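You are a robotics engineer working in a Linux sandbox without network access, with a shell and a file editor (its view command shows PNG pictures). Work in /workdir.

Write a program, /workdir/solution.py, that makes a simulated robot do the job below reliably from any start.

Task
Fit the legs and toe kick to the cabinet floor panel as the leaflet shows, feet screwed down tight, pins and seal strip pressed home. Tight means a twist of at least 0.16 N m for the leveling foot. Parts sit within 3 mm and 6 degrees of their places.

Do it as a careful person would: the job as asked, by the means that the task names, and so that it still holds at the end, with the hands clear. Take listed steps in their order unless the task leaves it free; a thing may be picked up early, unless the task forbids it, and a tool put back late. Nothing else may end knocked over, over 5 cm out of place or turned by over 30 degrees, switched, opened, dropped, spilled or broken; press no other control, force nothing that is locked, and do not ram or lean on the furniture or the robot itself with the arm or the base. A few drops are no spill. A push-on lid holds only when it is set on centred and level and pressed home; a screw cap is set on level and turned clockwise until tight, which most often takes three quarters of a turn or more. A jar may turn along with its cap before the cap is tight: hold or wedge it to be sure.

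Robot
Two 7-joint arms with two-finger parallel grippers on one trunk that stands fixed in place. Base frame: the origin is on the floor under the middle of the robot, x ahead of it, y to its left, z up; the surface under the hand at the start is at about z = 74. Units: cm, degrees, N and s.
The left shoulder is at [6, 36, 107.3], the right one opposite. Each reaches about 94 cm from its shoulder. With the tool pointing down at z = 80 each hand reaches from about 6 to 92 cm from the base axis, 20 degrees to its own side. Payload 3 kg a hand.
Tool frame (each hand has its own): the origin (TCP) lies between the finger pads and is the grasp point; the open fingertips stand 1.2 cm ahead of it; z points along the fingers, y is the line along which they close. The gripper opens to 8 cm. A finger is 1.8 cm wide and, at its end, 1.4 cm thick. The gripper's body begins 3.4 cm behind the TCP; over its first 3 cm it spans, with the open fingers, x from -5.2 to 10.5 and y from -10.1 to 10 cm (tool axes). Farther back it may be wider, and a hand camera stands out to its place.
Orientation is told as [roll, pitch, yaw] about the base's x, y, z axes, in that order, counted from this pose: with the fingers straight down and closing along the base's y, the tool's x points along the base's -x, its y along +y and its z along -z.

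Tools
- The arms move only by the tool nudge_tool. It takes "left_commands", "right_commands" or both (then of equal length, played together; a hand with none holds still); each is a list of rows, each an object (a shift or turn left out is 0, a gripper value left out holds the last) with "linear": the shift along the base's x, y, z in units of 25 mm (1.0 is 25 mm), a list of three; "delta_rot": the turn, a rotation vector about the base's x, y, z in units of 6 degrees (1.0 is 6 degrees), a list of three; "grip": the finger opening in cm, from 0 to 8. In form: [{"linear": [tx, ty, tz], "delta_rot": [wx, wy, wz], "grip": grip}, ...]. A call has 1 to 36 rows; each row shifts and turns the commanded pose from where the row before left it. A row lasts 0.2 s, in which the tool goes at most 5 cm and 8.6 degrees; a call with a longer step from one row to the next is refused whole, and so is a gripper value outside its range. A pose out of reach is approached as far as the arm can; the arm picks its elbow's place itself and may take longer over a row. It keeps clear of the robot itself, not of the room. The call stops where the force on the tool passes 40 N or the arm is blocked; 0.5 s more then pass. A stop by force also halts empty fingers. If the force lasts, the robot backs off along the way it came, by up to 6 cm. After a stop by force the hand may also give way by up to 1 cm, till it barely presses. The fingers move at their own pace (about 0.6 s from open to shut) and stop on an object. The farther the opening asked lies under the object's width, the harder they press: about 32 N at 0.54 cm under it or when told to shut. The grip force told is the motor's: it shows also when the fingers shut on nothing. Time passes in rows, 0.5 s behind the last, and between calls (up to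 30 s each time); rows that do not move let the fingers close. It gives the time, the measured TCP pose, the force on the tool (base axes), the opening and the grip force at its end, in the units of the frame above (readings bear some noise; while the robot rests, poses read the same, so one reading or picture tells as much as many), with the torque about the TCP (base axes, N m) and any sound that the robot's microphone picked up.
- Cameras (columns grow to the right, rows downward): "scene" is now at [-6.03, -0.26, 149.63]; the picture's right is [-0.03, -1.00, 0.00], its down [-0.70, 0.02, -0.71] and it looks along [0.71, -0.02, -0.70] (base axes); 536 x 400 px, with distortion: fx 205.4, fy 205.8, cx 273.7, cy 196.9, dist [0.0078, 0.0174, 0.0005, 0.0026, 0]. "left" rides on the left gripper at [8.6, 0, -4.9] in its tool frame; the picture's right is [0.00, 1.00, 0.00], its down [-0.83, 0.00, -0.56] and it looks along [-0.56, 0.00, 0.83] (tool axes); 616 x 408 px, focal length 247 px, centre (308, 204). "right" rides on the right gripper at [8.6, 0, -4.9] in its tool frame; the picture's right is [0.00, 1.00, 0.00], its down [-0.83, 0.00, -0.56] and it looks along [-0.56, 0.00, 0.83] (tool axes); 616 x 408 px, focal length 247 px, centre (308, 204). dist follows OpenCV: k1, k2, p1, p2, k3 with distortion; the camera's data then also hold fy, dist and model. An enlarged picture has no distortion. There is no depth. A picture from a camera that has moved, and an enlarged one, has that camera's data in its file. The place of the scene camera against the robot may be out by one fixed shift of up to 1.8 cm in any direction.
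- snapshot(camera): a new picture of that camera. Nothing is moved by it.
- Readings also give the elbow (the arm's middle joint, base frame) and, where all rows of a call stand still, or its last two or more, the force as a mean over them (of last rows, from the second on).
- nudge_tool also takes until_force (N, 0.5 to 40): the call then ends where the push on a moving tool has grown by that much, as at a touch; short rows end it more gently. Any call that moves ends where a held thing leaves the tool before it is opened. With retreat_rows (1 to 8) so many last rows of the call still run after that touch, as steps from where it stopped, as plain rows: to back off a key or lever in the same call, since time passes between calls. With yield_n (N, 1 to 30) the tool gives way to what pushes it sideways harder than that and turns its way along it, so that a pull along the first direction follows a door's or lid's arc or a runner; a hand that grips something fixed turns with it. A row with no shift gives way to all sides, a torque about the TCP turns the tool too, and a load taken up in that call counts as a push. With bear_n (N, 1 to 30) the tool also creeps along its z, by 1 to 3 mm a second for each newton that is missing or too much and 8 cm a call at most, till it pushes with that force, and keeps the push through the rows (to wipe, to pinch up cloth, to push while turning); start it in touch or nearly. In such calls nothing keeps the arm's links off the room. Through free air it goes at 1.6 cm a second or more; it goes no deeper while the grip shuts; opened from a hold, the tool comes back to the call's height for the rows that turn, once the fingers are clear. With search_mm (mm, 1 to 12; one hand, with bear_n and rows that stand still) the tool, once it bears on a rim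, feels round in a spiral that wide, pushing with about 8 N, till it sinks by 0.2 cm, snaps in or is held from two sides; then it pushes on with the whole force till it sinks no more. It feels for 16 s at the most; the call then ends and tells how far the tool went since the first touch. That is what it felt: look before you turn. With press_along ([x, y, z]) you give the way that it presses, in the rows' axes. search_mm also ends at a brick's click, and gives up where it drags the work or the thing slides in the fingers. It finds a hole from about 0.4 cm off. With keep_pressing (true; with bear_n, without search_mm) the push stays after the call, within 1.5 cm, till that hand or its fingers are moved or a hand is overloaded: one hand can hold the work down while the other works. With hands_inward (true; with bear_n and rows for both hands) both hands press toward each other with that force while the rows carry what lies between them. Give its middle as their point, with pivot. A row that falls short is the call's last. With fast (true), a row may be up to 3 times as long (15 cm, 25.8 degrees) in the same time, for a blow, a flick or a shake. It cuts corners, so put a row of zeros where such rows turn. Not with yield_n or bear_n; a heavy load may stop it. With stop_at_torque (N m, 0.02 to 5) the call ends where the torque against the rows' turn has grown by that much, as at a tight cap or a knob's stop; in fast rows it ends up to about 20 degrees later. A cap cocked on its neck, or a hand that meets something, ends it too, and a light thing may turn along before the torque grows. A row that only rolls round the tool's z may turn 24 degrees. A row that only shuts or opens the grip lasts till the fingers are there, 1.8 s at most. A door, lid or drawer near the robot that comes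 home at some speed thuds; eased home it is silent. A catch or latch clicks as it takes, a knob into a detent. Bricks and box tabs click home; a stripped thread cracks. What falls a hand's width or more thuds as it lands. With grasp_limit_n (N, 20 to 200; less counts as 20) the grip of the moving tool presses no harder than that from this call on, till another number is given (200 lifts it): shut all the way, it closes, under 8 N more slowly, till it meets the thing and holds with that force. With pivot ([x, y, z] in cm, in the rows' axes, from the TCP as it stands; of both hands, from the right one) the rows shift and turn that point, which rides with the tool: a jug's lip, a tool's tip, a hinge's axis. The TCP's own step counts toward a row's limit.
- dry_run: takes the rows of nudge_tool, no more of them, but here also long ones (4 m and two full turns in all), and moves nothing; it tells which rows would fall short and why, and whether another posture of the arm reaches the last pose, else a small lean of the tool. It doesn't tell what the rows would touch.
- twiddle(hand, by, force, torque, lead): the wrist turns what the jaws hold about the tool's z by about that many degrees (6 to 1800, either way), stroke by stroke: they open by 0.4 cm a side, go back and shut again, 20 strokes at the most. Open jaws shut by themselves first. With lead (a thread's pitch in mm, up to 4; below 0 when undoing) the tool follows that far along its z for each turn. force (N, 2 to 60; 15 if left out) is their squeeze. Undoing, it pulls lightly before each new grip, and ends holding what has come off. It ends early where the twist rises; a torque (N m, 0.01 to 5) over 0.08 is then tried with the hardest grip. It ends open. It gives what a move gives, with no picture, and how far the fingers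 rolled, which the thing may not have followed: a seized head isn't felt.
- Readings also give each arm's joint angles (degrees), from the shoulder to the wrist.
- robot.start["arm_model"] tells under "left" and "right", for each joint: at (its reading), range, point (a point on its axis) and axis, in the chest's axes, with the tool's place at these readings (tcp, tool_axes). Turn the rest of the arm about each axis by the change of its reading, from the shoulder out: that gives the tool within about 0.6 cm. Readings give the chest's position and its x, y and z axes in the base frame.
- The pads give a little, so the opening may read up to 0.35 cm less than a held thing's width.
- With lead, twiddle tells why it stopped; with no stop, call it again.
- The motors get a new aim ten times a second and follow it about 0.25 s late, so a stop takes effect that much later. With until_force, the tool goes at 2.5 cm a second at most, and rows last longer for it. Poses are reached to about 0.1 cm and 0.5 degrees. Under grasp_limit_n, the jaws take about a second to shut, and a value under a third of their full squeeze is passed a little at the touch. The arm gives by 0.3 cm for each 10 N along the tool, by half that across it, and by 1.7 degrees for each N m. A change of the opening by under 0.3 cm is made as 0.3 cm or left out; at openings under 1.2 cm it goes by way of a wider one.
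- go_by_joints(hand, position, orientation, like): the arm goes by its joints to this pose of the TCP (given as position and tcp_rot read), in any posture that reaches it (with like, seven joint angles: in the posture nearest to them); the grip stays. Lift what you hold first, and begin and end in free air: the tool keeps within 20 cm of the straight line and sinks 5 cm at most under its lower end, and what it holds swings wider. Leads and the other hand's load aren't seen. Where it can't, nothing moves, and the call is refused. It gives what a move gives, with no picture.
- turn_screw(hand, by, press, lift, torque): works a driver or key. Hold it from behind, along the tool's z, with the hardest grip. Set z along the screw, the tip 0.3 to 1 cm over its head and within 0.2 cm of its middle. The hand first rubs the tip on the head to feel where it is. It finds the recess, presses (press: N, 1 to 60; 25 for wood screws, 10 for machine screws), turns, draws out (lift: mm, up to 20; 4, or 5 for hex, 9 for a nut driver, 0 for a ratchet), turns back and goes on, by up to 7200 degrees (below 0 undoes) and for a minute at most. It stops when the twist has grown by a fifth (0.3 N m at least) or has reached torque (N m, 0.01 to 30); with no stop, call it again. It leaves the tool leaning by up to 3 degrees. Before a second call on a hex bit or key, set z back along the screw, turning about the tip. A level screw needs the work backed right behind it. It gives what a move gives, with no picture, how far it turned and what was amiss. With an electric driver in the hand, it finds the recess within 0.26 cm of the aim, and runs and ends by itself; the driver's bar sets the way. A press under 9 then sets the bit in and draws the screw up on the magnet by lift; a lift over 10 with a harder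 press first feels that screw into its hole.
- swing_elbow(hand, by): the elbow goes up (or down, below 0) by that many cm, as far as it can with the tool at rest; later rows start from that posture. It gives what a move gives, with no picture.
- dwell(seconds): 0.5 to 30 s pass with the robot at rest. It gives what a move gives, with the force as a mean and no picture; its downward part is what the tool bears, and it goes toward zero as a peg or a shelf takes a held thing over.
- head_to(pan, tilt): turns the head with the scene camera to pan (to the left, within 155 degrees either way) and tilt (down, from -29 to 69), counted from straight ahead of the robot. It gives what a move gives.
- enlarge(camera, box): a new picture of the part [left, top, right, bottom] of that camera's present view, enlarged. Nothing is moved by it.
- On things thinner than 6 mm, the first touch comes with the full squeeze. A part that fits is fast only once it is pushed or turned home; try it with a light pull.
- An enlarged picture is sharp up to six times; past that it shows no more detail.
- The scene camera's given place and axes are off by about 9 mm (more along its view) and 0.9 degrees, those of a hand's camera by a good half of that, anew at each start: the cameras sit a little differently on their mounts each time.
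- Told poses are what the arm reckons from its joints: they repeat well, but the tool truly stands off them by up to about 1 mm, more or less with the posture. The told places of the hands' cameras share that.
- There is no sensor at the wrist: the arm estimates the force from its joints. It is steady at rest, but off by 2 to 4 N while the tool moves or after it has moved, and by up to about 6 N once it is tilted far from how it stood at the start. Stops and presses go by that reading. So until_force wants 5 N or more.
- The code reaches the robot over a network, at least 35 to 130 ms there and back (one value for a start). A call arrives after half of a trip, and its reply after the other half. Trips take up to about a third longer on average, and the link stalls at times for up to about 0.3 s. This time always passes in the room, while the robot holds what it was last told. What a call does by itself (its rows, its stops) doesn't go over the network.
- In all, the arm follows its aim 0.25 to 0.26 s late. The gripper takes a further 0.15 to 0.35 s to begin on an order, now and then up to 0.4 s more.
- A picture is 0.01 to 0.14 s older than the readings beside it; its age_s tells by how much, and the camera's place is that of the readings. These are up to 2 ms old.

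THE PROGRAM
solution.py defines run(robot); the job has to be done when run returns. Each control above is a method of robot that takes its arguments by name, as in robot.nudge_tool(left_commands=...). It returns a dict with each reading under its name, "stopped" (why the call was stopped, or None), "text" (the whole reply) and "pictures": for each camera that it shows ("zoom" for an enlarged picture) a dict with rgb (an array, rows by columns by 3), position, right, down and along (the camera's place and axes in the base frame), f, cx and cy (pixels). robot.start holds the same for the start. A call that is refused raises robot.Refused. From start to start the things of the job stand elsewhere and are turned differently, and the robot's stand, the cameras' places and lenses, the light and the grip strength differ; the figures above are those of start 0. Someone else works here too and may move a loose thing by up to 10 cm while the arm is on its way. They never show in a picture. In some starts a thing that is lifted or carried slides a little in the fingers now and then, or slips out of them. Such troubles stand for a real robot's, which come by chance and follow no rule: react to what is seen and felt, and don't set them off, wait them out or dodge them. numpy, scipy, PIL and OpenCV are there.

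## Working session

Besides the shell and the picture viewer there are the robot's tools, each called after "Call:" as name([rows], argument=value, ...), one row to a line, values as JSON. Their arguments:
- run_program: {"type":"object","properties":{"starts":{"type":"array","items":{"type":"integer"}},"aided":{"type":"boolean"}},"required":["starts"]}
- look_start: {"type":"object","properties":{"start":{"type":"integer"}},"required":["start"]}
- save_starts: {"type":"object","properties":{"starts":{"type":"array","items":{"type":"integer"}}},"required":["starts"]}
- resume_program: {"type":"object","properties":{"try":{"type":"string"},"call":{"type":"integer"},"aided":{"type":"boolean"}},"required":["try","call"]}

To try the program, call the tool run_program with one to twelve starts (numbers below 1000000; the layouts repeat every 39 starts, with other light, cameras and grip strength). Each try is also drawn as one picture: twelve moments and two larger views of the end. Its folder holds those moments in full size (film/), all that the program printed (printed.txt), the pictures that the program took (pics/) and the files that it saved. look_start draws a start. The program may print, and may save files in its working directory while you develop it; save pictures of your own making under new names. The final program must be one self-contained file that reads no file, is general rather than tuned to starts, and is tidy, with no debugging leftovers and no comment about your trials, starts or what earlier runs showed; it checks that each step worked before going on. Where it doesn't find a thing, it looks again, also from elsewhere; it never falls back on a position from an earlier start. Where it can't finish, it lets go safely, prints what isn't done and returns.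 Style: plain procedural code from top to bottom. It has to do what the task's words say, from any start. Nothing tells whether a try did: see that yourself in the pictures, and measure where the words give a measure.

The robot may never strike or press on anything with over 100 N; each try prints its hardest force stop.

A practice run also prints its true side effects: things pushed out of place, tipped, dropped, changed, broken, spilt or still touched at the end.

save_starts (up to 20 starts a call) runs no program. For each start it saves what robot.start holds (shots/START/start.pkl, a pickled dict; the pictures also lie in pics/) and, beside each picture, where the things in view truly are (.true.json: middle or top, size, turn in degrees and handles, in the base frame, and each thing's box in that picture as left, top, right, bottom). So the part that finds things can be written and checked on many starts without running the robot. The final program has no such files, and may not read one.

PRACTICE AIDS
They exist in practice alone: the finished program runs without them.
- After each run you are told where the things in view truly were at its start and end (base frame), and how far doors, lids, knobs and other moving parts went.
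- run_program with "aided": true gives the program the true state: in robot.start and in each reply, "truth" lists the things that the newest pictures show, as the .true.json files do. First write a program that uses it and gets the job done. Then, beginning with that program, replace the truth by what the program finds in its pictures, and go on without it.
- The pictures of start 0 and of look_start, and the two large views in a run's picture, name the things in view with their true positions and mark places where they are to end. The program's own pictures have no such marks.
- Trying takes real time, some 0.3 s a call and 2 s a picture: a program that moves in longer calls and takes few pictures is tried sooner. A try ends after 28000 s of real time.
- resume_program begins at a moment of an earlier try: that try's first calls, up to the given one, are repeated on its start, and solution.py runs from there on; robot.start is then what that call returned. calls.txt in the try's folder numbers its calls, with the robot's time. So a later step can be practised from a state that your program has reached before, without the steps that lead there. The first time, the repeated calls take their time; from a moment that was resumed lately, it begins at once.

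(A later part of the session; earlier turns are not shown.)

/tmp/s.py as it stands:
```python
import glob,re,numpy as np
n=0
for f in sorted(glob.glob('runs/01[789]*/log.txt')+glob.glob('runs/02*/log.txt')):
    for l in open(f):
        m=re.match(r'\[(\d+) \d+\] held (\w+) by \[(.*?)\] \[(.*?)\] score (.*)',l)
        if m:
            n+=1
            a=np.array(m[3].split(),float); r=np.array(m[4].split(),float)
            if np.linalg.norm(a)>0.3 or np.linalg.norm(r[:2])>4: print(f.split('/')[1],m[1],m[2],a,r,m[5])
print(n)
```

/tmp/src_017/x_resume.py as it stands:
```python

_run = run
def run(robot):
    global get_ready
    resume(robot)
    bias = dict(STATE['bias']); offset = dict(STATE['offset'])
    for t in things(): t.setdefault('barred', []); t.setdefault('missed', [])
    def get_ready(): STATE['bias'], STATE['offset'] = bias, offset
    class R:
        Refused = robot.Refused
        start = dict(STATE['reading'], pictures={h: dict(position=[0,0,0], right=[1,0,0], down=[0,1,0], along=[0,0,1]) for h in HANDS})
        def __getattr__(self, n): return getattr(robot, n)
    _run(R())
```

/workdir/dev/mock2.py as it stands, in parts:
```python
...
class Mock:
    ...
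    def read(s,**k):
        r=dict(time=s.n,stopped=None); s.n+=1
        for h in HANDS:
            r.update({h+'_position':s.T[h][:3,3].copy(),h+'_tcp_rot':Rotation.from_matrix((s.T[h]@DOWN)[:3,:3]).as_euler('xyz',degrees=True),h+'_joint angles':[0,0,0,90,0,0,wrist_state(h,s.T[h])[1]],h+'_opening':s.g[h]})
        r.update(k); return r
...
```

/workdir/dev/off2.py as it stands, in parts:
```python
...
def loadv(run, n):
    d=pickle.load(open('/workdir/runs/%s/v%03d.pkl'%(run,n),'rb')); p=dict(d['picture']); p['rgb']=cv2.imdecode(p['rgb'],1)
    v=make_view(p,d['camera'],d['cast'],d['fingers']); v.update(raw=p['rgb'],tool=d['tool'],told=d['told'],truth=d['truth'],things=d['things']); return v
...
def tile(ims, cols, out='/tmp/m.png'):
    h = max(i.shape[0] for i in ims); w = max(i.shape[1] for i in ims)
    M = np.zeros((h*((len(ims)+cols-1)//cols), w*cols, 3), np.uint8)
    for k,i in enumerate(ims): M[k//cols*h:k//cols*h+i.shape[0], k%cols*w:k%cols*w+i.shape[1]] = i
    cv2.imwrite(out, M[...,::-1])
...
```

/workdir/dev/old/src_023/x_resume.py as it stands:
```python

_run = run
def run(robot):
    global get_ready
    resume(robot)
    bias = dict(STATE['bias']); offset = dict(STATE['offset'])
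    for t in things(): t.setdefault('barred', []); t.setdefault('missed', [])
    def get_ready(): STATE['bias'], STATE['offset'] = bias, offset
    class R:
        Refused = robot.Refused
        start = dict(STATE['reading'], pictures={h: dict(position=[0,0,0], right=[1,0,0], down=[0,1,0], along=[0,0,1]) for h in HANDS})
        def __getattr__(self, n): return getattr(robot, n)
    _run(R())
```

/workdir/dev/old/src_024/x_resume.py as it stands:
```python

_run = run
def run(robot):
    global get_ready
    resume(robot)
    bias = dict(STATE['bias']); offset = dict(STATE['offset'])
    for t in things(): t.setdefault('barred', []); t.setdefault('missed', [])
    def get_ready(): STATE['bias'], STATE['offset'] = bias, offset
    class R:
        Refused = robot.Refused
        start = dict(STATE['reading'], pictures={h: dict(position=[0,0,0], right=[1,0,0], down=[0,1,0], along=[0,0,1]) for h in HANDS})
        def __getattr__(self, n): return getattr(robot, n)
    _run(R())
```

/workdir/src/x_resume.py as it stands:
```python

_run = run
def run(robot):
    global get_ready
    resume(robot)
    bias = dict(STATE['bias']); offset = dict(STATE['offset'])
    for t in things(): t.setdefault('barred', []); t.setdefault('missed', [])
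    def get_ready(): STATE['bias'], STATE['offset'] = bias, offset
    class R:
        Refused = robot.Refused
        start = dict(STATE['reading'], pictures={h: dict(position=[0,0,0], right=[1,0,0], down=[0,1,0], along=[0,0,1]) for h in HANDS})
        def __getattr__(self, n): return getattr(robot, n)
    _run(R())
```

```bash
cd /workdir; sed -n '/CHECKPOINT leg0_0/,/CHECKPOINT leg0_4/p' runs/028_start212/log.txt | cut -c1-260 | head -130
```

```text
[240 471] CHECKPOINT leg0_0 call 240
[240 471] choose leg left cost 2.596 [  95.3   37.5   80.6 -167.     9.   -39.     0. ] [  52.5   11.2   82.9 -180.    -0.   -40.     0. ] open 4.6 at [-0.39  0.    6.66]
[241 471] dry every row is in reach
[242 478]     . l 22  [95.32 37.5  85.1 ] [   0.2   40.1 -167.1] F [-0.8  1.3 -1. ] g 4.6 0.0 q [ -14   77   29   45  -60   28 -138] 
[243 478]     view 63 left 247.0
[243 478] refit leg by [ 0.14  -0.041  0.047] [-0.  -0.1  0.5] score 0.706
[244 480]     . l 3 {'until_force': 12} [95.49 37.38 82.21] [  -0.4   40.1 -166.6] F [-0.1  1.4 -1.4] g 4.6 0.0 q [ -12   82   28   38  -59   29 -139] 
[245 481]     . l 4 {'until_force': 10} [95.43 37.46 80.66] [  -0.4   40.  -166.6] F [-0.2  1.1 -1.3] g 4.6 0.0 q [ -11   86   28   34  -58   29 -140] 
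[246 483]     . l 1  [95.44 37.47 80.69] [  -0.4   40.1 -166.6] F [-0.3  1.2 -1.3] g 3.13 30.1 q [ -11   86   28   34  -58   29 -140] 
[247 484]     . l 4  [95.5  37.53 83.15] [  -0.4   40.  -166.6] F [-0.2  0.5 -2.9] g 3.13 30.4 q [ -12   80   27   40  -59   29 -138] 
[248 485]     . l 19  [90.97 34.73 86.51] [  -0.2   40.2 -168. ] F [ 0.  -0.1 -2.4] g 0.0 20.1 q [ -18   63   26   68  -70   23 -122] {'stopped': 'stopped in row 4 (left hand): the held thing left the tool'}
[248 485] TROUBLE the leg slipped out of the fingers
[249 486]     . l 2  [90.95 34.75 93.02] [  -0.1   40.1 -168. ] F [-0.4  0.4 -2.1] g 0.0 21.0 q [ -20   56   30   71  -66   27 -126] {'heard': 'thud'}
[249 486] CHECKPOINT leg0_1 call 249
[250 493]     . l 30  [85.04 36.16 91.81] [0.  0.1 0. ] F [-1.4 -0.3  0.8] g 7.98 0.1 q [-10  60  19  50 -17  73   6] 
[251 493]     view 64 left 247.0
[252 497]     . l 14  [83.96 38.39 92.46] [ -0.2   9.8 -75.1] F [-0.5 -0.6  1.8] g 7.98 0.1 q [-12  60  27  49 -33  79 -64] 
[253 497]     view 65 left 247.0
[254 501]     . l 20  [84.79 32.3  91.77] [ 0.1  0.2 50.2] F [-0.2 -1.1  0.4] g 7.98 0.0 q [ -4  58  13  51 -11  72  57] 
[255 501]     view 66 left 247.0
[255 501] refit work by [ 0.362 -0.041 -0.037] [ 0.   0.  -0.3] score 0.68
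[255 501] stage one [('[93.82 36.09 74.33] yaw 12.2 lean 0.4', 0.03), ('[93.72 36.02 73.67] yaw 12.0 lean 2.5', 0.02)]
[255 501] search leg 16 [('[93.86 36.18 74.47] yaw 43.9 lean 1.4', 0.03), ('[93.77 35.9  73.7 ] yaw 59.6 lean 2.8', 0.02), ('[93.03 36.43 75.07] yaw 34.8 lean 1.4', -0.05), ('[93.96 35.67 73.15] yaw 36.7 lean 4.1', -0.98)]
[256 513]     . l 11  [73.17 31.02 96.68] [ 0.  -0.2 -0.1] F [ 1.5 -0.4  0.5] g 7.98 0.0 q [-18  30  26  96 -15  58  13] 
[257 513]     view 67 left 247.0
[258 516]     . l 14  [80.64 35.94 98.03] [  0.   10.1 -74.9] F [-0.2 -0.5 -0.1] g 7.98 0.2 q [-16  48  31  64 -33  78 -60] 
[259 516]     view 68 left 247.0
[260 521]     . l 20  [76.39 24.15 96.74] [ 0.1 -0.1 49.9] F [-1.2 -1.1  0.7] g 7.98 0.0 q [ -4  36  18  83 -12  62  66] 
[261 521]     view 69 left 247.0
[261 521] refit work by [ 0.002  0.03  -0.01 ] [-0.   0.   0.2] score 0.629
[261 521] stage one [('[69.27 13.6  76.8 ] yaw 15.0 lean 5.6', 0.27), ('[69.56 13.97 82.85] yaw 76.4 lean 176.6', 0.21)]
[261 521] search leg 28 [('[69.13 14.77 84.9 ] yaw 11.1 lean 179.3', 0.3), ('[69.23 13.8  77.07] yaw 59.3 lean 6.1', 0.29), ('[69.06 14.45 77.85] yaw 152.5 lean 3.2', 0.28), ('[69.19 15.11 84.31] yaw 20.3 lean 173.6', 0.23)]
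[262 540]     . l 11  [51.09 31.08 96.63] [0.1 0.  0. ] F [ 2.3 -0.4 -1. ] g 7.98 0.1 q [-17  -8  23 144   4  43   3] 
[263 540]     view 70 left 247.0
[264 543]     . l 14  [58.74 35.93 97.96] [  0.   10.1 -75.1] F [-0.8 -1.5  0.4] g 7.98 0.1 q [-17   5  19 127 -14  53 -63] 
[265 543]     view 71 left 247.0
[266 548]     . l 20  [54.29 24.19 96.79] [-0.1  0.2 50.1] F [-0.5 -0.4  1.4] g 7.98 0.0 q [ -8   0  22 136   0  45  63] 
[267 548]     view 72 left 247.0
[267 548] refit work by [-0.006  0.079  0.01 ] [0.  0.  0.1] score 0.638
[267 548] stage one [('[52.49 12.71 76.18] yaw 7.3 lean 5.9', 0.25), ('[52.05 12.39 76.55] yaw 6.3 lean 2.3', 0.25)]
[267 548] search leg 28 [('[51.84 12.13 74.76] yaw 77.4 lean 7.3', 0.31), ('[53.12 12.05 74.01] yaw 73.8 lean 2.1', 0.29), ('[52.07 12.31 75.8 ] yaw 82.4 lean 2.8', 0.28), ('[52.43 11.72 73.7 ] yaw 105.7 lean 4.7', 0.28)]
[268 568]     . l 12  [73.21 -0.03 96.68] [-0.3 -0.2  0. ] F [0.4 1.1 1.1] g 7.98 0.0 q [ 10  50  30  64 -23  71  38] 
[269 568]     view 73 left 247.0
[270 572]     . l 14  [75.82  6.92 98.01] [  0.2  10.  -75. ] F [ 0.9 -1.3  0.9] g 7.98 0.1 q [  8  56  33  52 -34  87 -40] 
[271 572]     view 74 left 247.0
[272 577]     . l 20  [72.9  -4.7  96.76] [ 0.1  0.  50. ] F [-0.1 -0.6  0.5] g 7.98 0.0 q [ 19  56  24  51 -20  77  88] 
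[273 577]     view 75 left 247.0
[273 577] refit work by [-0.134 -0.106  0.   ] [ 0.  0. -0.] score 0.576
[273 577] stage one [('[ 85.66 -16.02  75.53] yaw 58.5 lean 86.9', 0.18), ('[70.76 14.59 82.51] yaw 90.9 lean 175.3', 0.15)]
[273 577] search leg 28 [('[78.09  8.15 76.6 ] yaw 1.5 lean 92.3', 0.25), ('[78.09  1.51 76.62] yaw -173.7 lean 93.0', 0.25), ('[78.25 -0.65 76.16] yaw 177.0 lean 87.5', 0.23), ('[78.18  7.43 76.34] yaw -0.6 lean 89.6', 0.23)]
[274 600]     . l 10  [51.16  0.07 96.65] [0.1 0.  0.1] F [ 1.1 -0.7 -0.3] g 7.98 0.1 q [  0  16  40 119 -13  50  48] 
[275 600]     view 76 left 247.0
[276 604]     . l 14  [58.66  4.88 97.94] [ -0.2  10.1 -75.4] F [-0.5 -1.3  1.4] g 7.98 0.0 q [ -8  28  46 103 -28  68 -26] 
[277 604]     view 77 left 247.0
[278 608]     . l 20  [54.24 -6.85 96.77] [ 0.2 -0.2 50.1] F [-0.3 -1.1  1. ] g 7.98 0.1 q [ 14  26  31 103 -16  56 102] 
[279 608]     view 78 left 247.0
[279 608] refit work by [-0.059  0.043  0.044] [ 0. -0. -0.] score 0.578
[279 608] stage one [('[52.45 13.44 78.11] yaw 56.7 lean 94.5', 0.25), ('[68.76 -8.5  76.54] yaw 69.2 lean 3.4', 0.21)]
[279 608] search leg 28 [('[53.29 11.56 76.35] yaw 44.9 lean 4.3', 0.32), ('[52.49 13.48 77.98] yaw 31.8 lean 93.2', 0.26), ('[53.21 10.35 74.49] yaw 59.1 lean 6.5', 0.24), ('[52.82 11.98 79.16] yaw -4.0 lean 90.4', 0.23)]
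[280 633]     . l 17  [ 47.98  38.03 103.01] [-0.2  0.1  0. ] F [ 0.7  0.3 -0.1] g 7.98 0.1 q [-11 -19   8 146   3  54  -5] 
[281 636]     . r 12  [ 73.17 -30.98  96.7 ] [-0.1 -0.1  0.1] F [-1.4 -0.2  0.2] g 7.98 0.0 q [-3 28  8 96 -5 57  7] 
[282 636]     view 79 right 247.0
[283 640]     . r 14  [ 80.7  -35.94  97.95] [ 0.2 10.2 75.1] F [-1.1 -1.  -0.5] g 7.98 0.0 q [ -6  45  14  65 -20  75 -65] 
[284 640]     view 80 right 247.0
[285 644]     . r 20  [ 76.24 -24.15  96.74] [ -0.2   0.  -50.4] F [-0.6  0.5  0.9] g 7.98 0.1 q [10 35 -1 84  0 62 60] 
[286 644]     view 81 right 247.0
[286 644] refit work by [-0.004  0.002  0.019] [ 0.   0.  -0.2] score 0.573
[286 644] stage one [('[ 69.06 -14.4   78.41] yaw 4.5 lean 7.9', 0.41), ('[ 69.38 -13.41  77.52] yaw 12.9 lean 8.6', 0.27)]
[286 644] search leg 28 [('[ 69.02 -14.45  78.47] yaw 0.0 lean 8.0', 0.43), ('[ 69.36 -13.51  77.38] yaw 89.1 lean 4.6', 0.29), ('[ 69.51 -14.22  77.99] yaw 16.1 lean 0.8', 0.26)]
[286 644] found again leg [ 69.02 -14.45  78.47] yaw 0.0 lean 8.0 0.435 None
[286 644] choose leg left cost 0.488 [  69.3  -13.6   84.6 -104.8   -7.6    2.4    0. ] [  53.1   11.2   82.5 -105.2    0.    -0.     0. ] open 4.6 at [0.  0.  6.2]
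[287 664]     . r 13  [ 48.04 -38.03 103.01] [ 0.3 -0.3  0.3] F [-0.1  0.2  0.6] g 7.98 0.1 q [  2 -19  -5 146  -2  53  -2] 
[288 669]     . l 24  [ 69.24 -13.67  89.05] [  -0.6   -8.  -104.6] F [1.7 0.6 1. ] g 4.58 0.1 q [ 26  64  23  48 -14  68 -64] 
[289 669]     view 82 left 247.0
[289 669] refit leg by [-0.006  0.215 -0.042] [-1.4  1.4 -0.1] score 0.074
[289 669] TROUBLE the leg is not where it was
[290 670]     . l 2  [ 69.29 -13.67  93.05] [  -0.6   -8.1 -104.6] F [1. 1. 0.] g 4.58 0.1 q [ 26  62  23  46 -14  72 -64] 
[290 670] CHECKPOINT leg0_2 call 290
[291 676]     . l 23  [ 48.05  38.02 102.98] [-0.1  0.1  0. ] F [ 1.9 -2.1 -0.6] g 4.58 0.1 q [-11 -19   8 146   3  54  -6] 
[292 680]     . r 16  [ 64.77 -17.19  91.71] [-0.4  0.2 34.8] F [-0.8  0.7  1.1] g 7.98 0.1 q [ 13  23   5 112  -3  46 -15] 
[293 680]     view 83 right 247.0
[294 683]     . r 14  [ 70.02 -16.43  92.49] [  0.   10.  110.1] F [-0.5 -0.6 -0.4] g 7.98 0.0 q [  8  31  12  98 -21  53 -78] 
[295 683]     view 84 right 247.0
[296 688]     . r 20  [ 63.86 -12.51  91.78] [  0.4   0.1 -14.9] F [-0.9 -0.5  1.8] g 7.98 0.1 q [ 23  24  -1 110   1  46  36] 
[297 688]     view 85 right 247.0
[297 688] refit work by [ 0.003  0.027 -0.044] [ 0.   0.  -0.1] score 0.569
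[297 688] stage one [('[ 69.16 -14.21  74.81] yaw 0.8 lean 11.0', 0.17), ('[ 68.87 -14.7   75.7 ] yaw 3.7 lean 12.8', 0.13)]
[297 688] search leg 29 [('[ 69.14 -14.42  74.81] yaw 2.1 lean 12.1', 0.18), ('[ 69.36 -14.86  75.23] yaw 72.5 lean 12.2', 0.18), ('[ 73.33 -13.95  80.42] yaw -91.5 lean 87.2', 0.14), ('[ 70.9  -14.4   84.62] yaw 68.6 lean 178.6', 0.1)]
[298 708]     . r 17  [ 48.03 -38.03 102.99] [-0.2 -0.4  0. ] F [-0.9 -0.5  0.5] g 7.98 0.0 q [ 10 -20 -12 146  -6  53   2] 
[299 712]     . l 14  [52.73  5.07 96.84] [  0.2   0.  -34.8] F [-0.6 -0.2  0.1] g 7.98 0.1 q [  8  10  26 123  -6  48   3] 
[300 712]     view 86 left 247.0
[301 715]     . l 14  [61.7   4.87 97.83] [  -0.2    9.9 -110.1] F [-1.3 -0.6  0.9] g 7.98 0.0 q [  4  25  31 102 -26  61 -64] 
[302 715]     view 87 left 247.0
[303 720]     . l 20  [51.52 -2.31 96.77] [-0.1  0.1 15.2] F [ 1.1 -0.2  0.9] g 7.98 0.0 q [ 20  16  20 115  -7  50  60] 
[304 720]     view 88 left 247.0
[304 720] refit work by [ 0.013 -0.018 -0.015] [ 0.  -0.   0.3] score 0.593
[304 720] stage one [('[ 72.64 -12.24  77.25] yaw 136.2 lean 91.1', 0.3), ('[ 70.17 -11.79  77.66] yaw -86.9 lean 89.7', 0.25)]
[304 720] search leg 29 [('[ 73.64 -12.23  77.34] yaw 92.6 lean 87.0', 0.33), ('[ 78.88 -10.2   79.28] yaw 66.7 lean 91.3', 0.31), ('[ 72.58 -12.21  77.32] yaw 96.3 lean 91.6', 0.29)]
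[305 744]     . l 10  [74.82  5.13 96.76] [  0.1  -0.3 -35.3] F [-0.3 -0.1  0.3] g 7.98 0.0 q [ 11  46  20  68 -15  68  -4] 
[306 744]     view 89 left 247.0
[307 747]     . l 14  [78.27  7.   97.87] [   0.1   10.2 -109.8] F [-0.2 -0.2 -0.1] g 7.98 0.0 q [ 12  54  24  52 -30  79 -76] 
[308 747]     view 90 left 247.0
[309 752]     . l 20  [73.52 -2.3  96.78] [ 0.   0.  14.9] F [ 0.3 -0.4 -0.6] g 7.98 0.1 q [ 22  52  14  56 -12  73  49] 
[310 752]     view 91 left 247.0
[310 752] refit work by [ 0.059 -0.09  -0.013] [0. 0. 0.] score 0.612
[310 752] stage one [('[69.56 -8.02 76.21] yaw 59.2 lean 2.0', 0.19), ('[ 75.05 -13.54  75.81] yaw -140.1 lean 92.1', 0.17)]
[310 752] search leg 29 [('[70.04 -8.13 74.03] yaw 39.3 lean 0.6', 0.27), ('[69.74 -7.72 76.21] yaw 144.6 lean 8.5', 0.22), ('[ 75.04 -13.54  75.82] yaw -134.7 lean 92.2', 0.17), ('[78.27  9.61 75.87] yaw 2.0 lean 92.2', 0.12)]
[311 779]     . l 18  [ 47.97  38.01 103.04] [-0.2 -0.2  0.2] F [1.  0.  0.2] g 7.98 0.0 q [ -7 -19   4 146   2  53  -4] 
[312 781]     . r 9  [ 52.7  -36.07  96.71] [ 0.   0.1 35. ] F [-0.1 -0.4  0.9] g 7.98 0.2 q [ 16  -5 -16 142  -2  44 -33] 
[313 781]     view 92 right 247.0
[314 785]     . r 14  [ 61.79 -35.78  97.93] [ -0.2  10.1 109.8] F [-1.4 -0.9  0.9] g 7.98 0.1 q [  16    7  -14  126  -11   45 -100] 
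[315 785]     view 93 right 247.0
[316 789]     . r 20  [ 51.33 -28.7   96.79] [  0.   -0.1 -14.9] F [-0.8 -0.8  0.5] g 7.98 0.1 q [ 18  -6  -9 143  -1  43  25] 
[317 789]     view 94 right 247.0
[317 789] refit work by [-0.125  0.061  0.069] [ 0.  -0.  -0.2] score 0.601
[317 789] stage one [('[ 57.36 -27.72  76.33] yaw -43.9 lean 84.8', 0.29), ('[ 59.49 -27.88  76.56] yaw 16.7 lean 86.8', 0.27)]
[317 789] search leg 29 [('[ 56.64 -28.18  77.18] yaw 86.3 lean 86.0', 0.3), ('[ 57.33 -27.8   76.38] yaw -13.9 lean 84.7', 0.29), ('[ 58.24 -27.86  76.55] yaw -20.7 lean 80.6', 0.28), ('[ 59.56 -28.01  76.9 ] yaw 84.6 lean 84.4', 0.27)]
[318 814]     . r 11  [ 74.83 -36.08  96.68] [ 0.3 -0.1 34.9] F [-1.8  0.2  1.5] g 7.98 0.0 q [  9  30 -11  92   7  58 -39] 
[319 814]     view 95 right 247.0
[320 817]     . r 14  [ 83.75 -35.74  97.95] [  0.   10.2 110.4] F [-1.9 -1.5  1.2] g 7.98 0.1 q [   3   47   -1   62  -10   68 -105] 
[321 817]     view 96 right 247.0
[322 822]     . r 20  [ 73.43 -28.68  96.8 ] [  0.   -0.3 -15.3] F [-0.3  0.7  1.4] g 7.98 0.1 q [ 22  29 -18  95  10  57  16] 
[323 822]     view 97 right 247.0
[323 822] refit work by [ 0.083 -0.046  0.014] [ 0.   0.  -0.1] score 0.581
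[323 822] stage one [('[ 67.43 -28.01  76.98] yaw -74.2 lean 91.2', 0.27), ('[ 60.5  -28.42  76.86] yaw -43.8 lean 87.8', 0.27)]
[323 822] search leg 25 [('[ 60.6  -28.48  77.08] yaw 90.3 lean 90.2', 0.29), ('[ 66.79 -28.01  76.99] yaw -71.6 lean 90.9', 0.27), ('[ 65.66 -27.49  76.06] yaw -91.0 lean 89.3', 0.25), ('[ 66.08 -27.47  76.04] yaw -91.7 lean 88.9', 0.22)]
[324 844]     . r 12  [ 47.96 -37.99 102.9 ] [0.  0.3 0.1] F [ 0.  -0.1  0.5] g 7.98 0.0 q [ 21 -20 -23 146 -10  54   5] 
[325 846]     . l 9  [52.72 36.06 96.73] [  0.    0.2 -35.1] F [0.5 0.3 0.6] g 7.98 0.0 q [ -2  -5   2 141   0  44 -35] 
[326 846]     view 98 left 247.0
[327 850]     . l 14  [61.75 35.84 97.9 ] [   0.2   10.  -109.8] F [-0.6  0.   0.9] g 7.98 0.0 q [ -1   7   3 126 -14  45 -98] 
```

```bash
cd /workdir; cat > /tmp/a.py <<'E'
exec(open('/workdir/dev/off2.py').read())
ims=[loadv('028_start212',n)['raw'] for n in (63,64,65,66)]
tile(ims,2)
E
python3 /tmp/a.py; grep -n "choose leg" runs/028_start212/log.txt | cut -c1-200 | head -5; tail -5 runs/028_start212/printed.txt
```

```text
327:[197 402] choose leg left cost 0.251 [ 81.1  26.2  80.2 -46.    0.   -0.    0. ] [  70.   -11.3   82.5 -104.9    0.    -0.     0. ] open 4.6 at [0.  0.  6.2]
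349:[211 425] choose leg left cost 0.046 [ 85.   36.8  80.2 -54.2   0.   -0.    0. ] [ 69.9  11.2  82.5 -74.7   0.   -0.    0. ] open 4.6 at [0.  0.  6.2]
371:[225 448] choose leg left cost 1.041 [ 89.7  24.   80.2 -27.1  -9.1 -17.8   0. ] [ 53.1 -11.3  82.4 -90.  -20.   -0.    0. ] open 4.6 at [0.  0.  6.2]
394:[240 471] choose leg left cost 2.596 [  95.3   37.5   80.6 -167.     9.   -39.     0. ] [  52.5   11.2   82.9 -180.    -0.   -40.     0. ] open 4.6 at [-0.39  0.    6.66]
463:[286 644] choose leg left cost 0.488 [  69.3  -13.6   84.6 -104.8   -7.6    2.4    0. ] [  53.1   11.2   82.5 -105.2    0.    -0.     0. ] open 4.6 at [0.  0.  6.2]
the leg was not found again
the leg was not found again
the leg was not found again
the leg was not found again
Not done: near left leg, far left clip, far right clip, far left foot, far right foot, near left foot, near right foot, board, seal.
```

View /tmp/m.png

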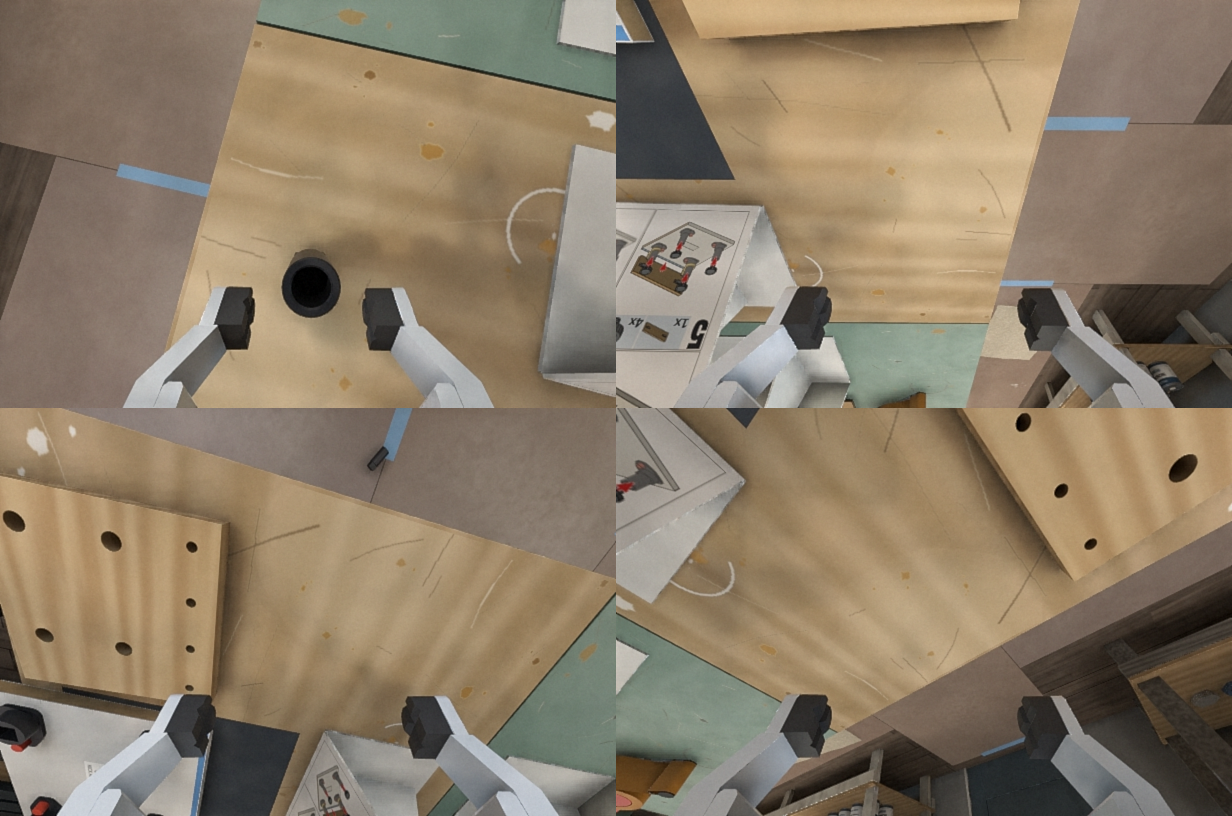

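View /workdir/runs/028_start212/film.png

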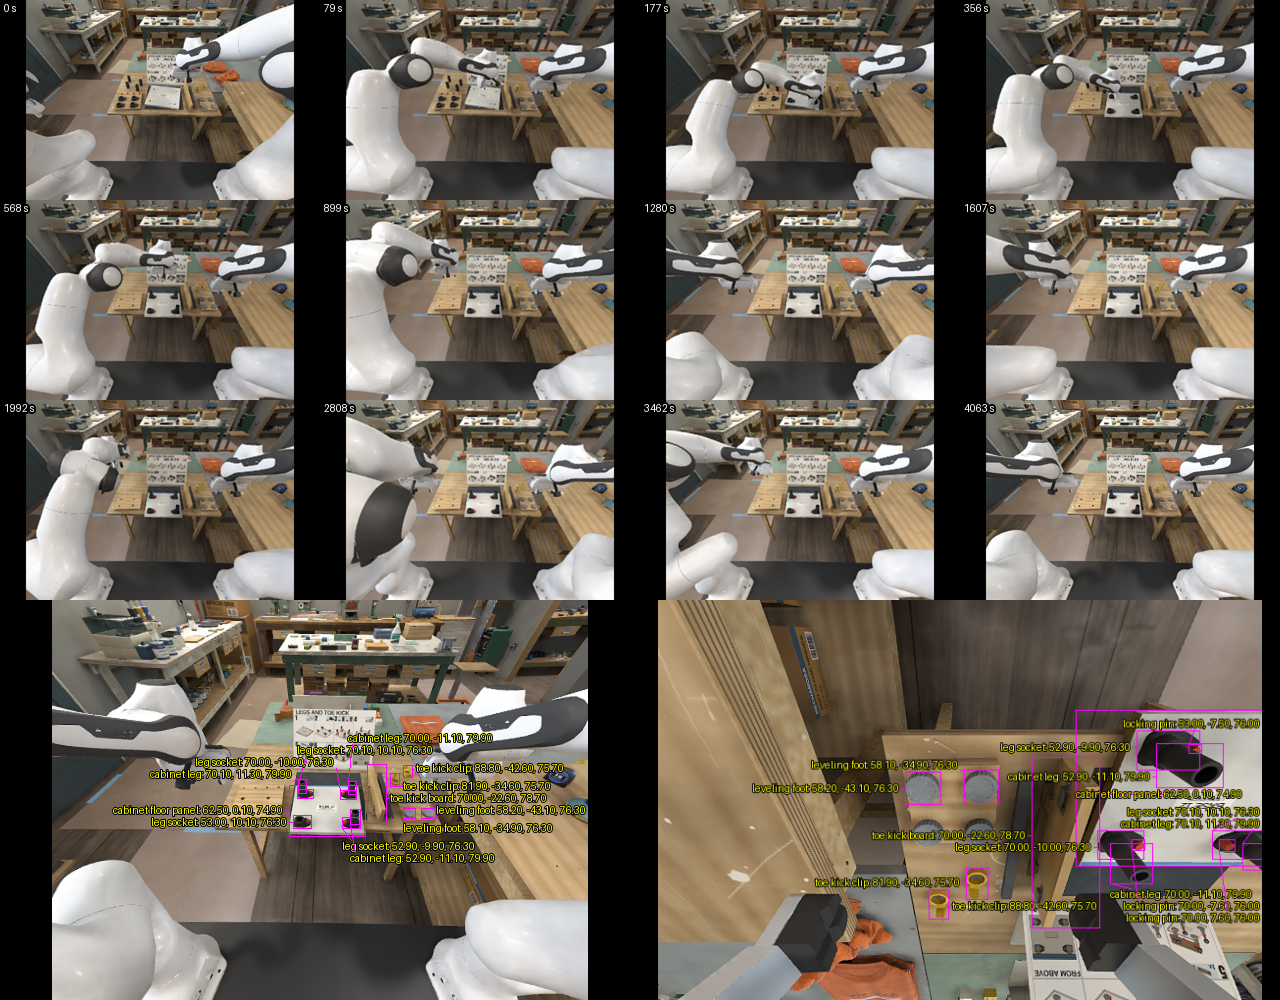

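```bash
cd /workdir; grep -h "held seal by" runs/02[5-8]_*/log.txt | sed 's/  */ /g' | cut -d' ' -f6- | awk '{printf "%s   |  ", $0; if (NR%2==0) print ""}'; cat dev/ed.py; cat dev/build.py
```

```text
[ 0.241 -0.037 -0.034] [ 0.5 -0.1 -0.4] score 0.635   |  [ 0.158 -0.084 -0.145] [ 0.7 -0.1 -0.4] score 0.65   |  
[0.18 0.023 0.047] [ 0.3 0.1 -0.1] score 0.715   |  [ 0.046 -0.025 -0.019] [ 0.7 0. -0.3] score 0.637   |  
[ 0.203 -0.09 -0.117] [ 0.5 0. -0.6] score 0.633   |  [ 0.118 -0.177 -0.139] [ 0.2 0.1 -0.7] score 0.682   |  
[ 0.101 -0.045 0.151] [ 0.7 -0.7 -0.6] score 0.684   |  [ 0.202 -0.051 -0.131] [ 0.9 0.1 -0.4] score 0.722   |  
[ 0.166 -0.035 -0.044] [ 0.2 -0.3 -0.6] score 0.687   |  [ 0.049 0.041 -0.152] [0.1 0.3 0.1] score 0.703   |  
[ 0.314 0.034 -0.138] [ 0.5 0.2 -0. ] score 0.779   |  [ 0.279 -0.119 0.039] [-0.1 0.7 -0.5] score 0.732   |  
[ 0.077 -0.059 -0.02 ] [ 0.8 -0.1 -0.9] score 0.732   |  [ 0.302 -0.007 -0.067] [ 0.2 -0. -0.5] score 0.692   |  
[ 0.102 -0.056 -0.045] [ 0.5 -0. -0.2] score 0.676   |  [-0.109 -0.093 -0.056] [ 0.7 -0. -0.9] score 0.697   |  
[ 0.208 0.028 -0.11 ] [ 0.2 -0.2 -0.1] score 0.737   |  [ 0.036 0.026 -0.066] [-0. 0.3 0.2] score 0.73   |  
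[ 0.166 -0.043 0.03 ] [ 0.7 -0.5 -0.5] score 0.653   |  [ 0.242 -0.013 -0.172] [ 0.1 -0. -0.7] score 0.557   |  
[ 0.274 -0.014 -0.086] [ 0.2 -0.1 -0. ] score 0.708   |  [ 0.064 -0.053 -0.148] [-0.2 0.1 -0.8] score 0.662   |  
[0.143 0.065 0. ] [ 1.3 -0.4 -0.6] score 0.673   |  [-0.06 -0.02 -0.012] [ 0.8 -0.1 -0.7] score 0.623   |  
[ 0.242 -0.006 -0.231] [-0.1 0.1 -0.1] score 0.692   |  [ 0.265 -0.114 -0.087] [ 0.6 -0.1 -0.6] score 0.704   |  
[ 0.136 -0.105 -0.049] [ 1.5 -0.4 -0.6] score 0.633   |  [ 0.175 -0.016 0.026] [ 0.5 -0.2 -0.1] score 0.701   |  
[ 0.244 -0.137 0.061] [ 0.5 -0.5 -0.4] score 0.706   |  [ 0.236 -0.071 0.091] [ 0.1 -4.9 -0.3] score 0.614   |  
def sub(p, old, new, n=1):
    s=open(p).read(); assert s.count(old)>=1, (p, old); s=s.replace(old,new) if n==0 else s.replace(old,new,n); open(p,'w').write(s)
def between(p, a, b, new):
    s=open(p).read(); i=s.index(a); j=s.index(b,i); open(p,'w').write(s[:i]+new+s[j:])
A,B,C,D,E_,F,G,H=['/workdir/src/%s.py'%n for n in ('a_geo','b_vis','c_search','d_arm','e_find','f_plan','g_steps','h_main')]
import sys, re, os, base64
# usage: build.py main_file [final] [resume=runs/xxx/cp_name.pkl]
order = ['a_geo', 'b_vis', 'c_search', 'd_arm', 'e_find', 'f_plan', 'g_steps']
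text = ''.join(open('/workdir/src/%s.py' % n).read() for n in order)
final = 'final' in sys.argv
if not final: text += open('/workdir/src/dev_hooks.py').read()
for n in sys.argv[1:]:
    if n.startswith('resume='):
        import pickle
        data = open('/workdir/' + n[7:], 'rb').read(); print('resume at call', pickle.loads(data)[1])
        text += '\nRESUME = %r\n' % base64.b64encode(data).decode() + open('/workdir/src/x_resume.py').read()
    elif n != 'final': text += open('/workdir/src/%s.py' % n).read()
if final: text = ''.join(l for l in text.splitlines(True) if not l.rstrip().endswith('#DEV'))
open('/workdir/solution.py', 'w').write(text)
compile(text, 'solution.py', 'exec'); print(len(text.splitlines()), 'lines')
```

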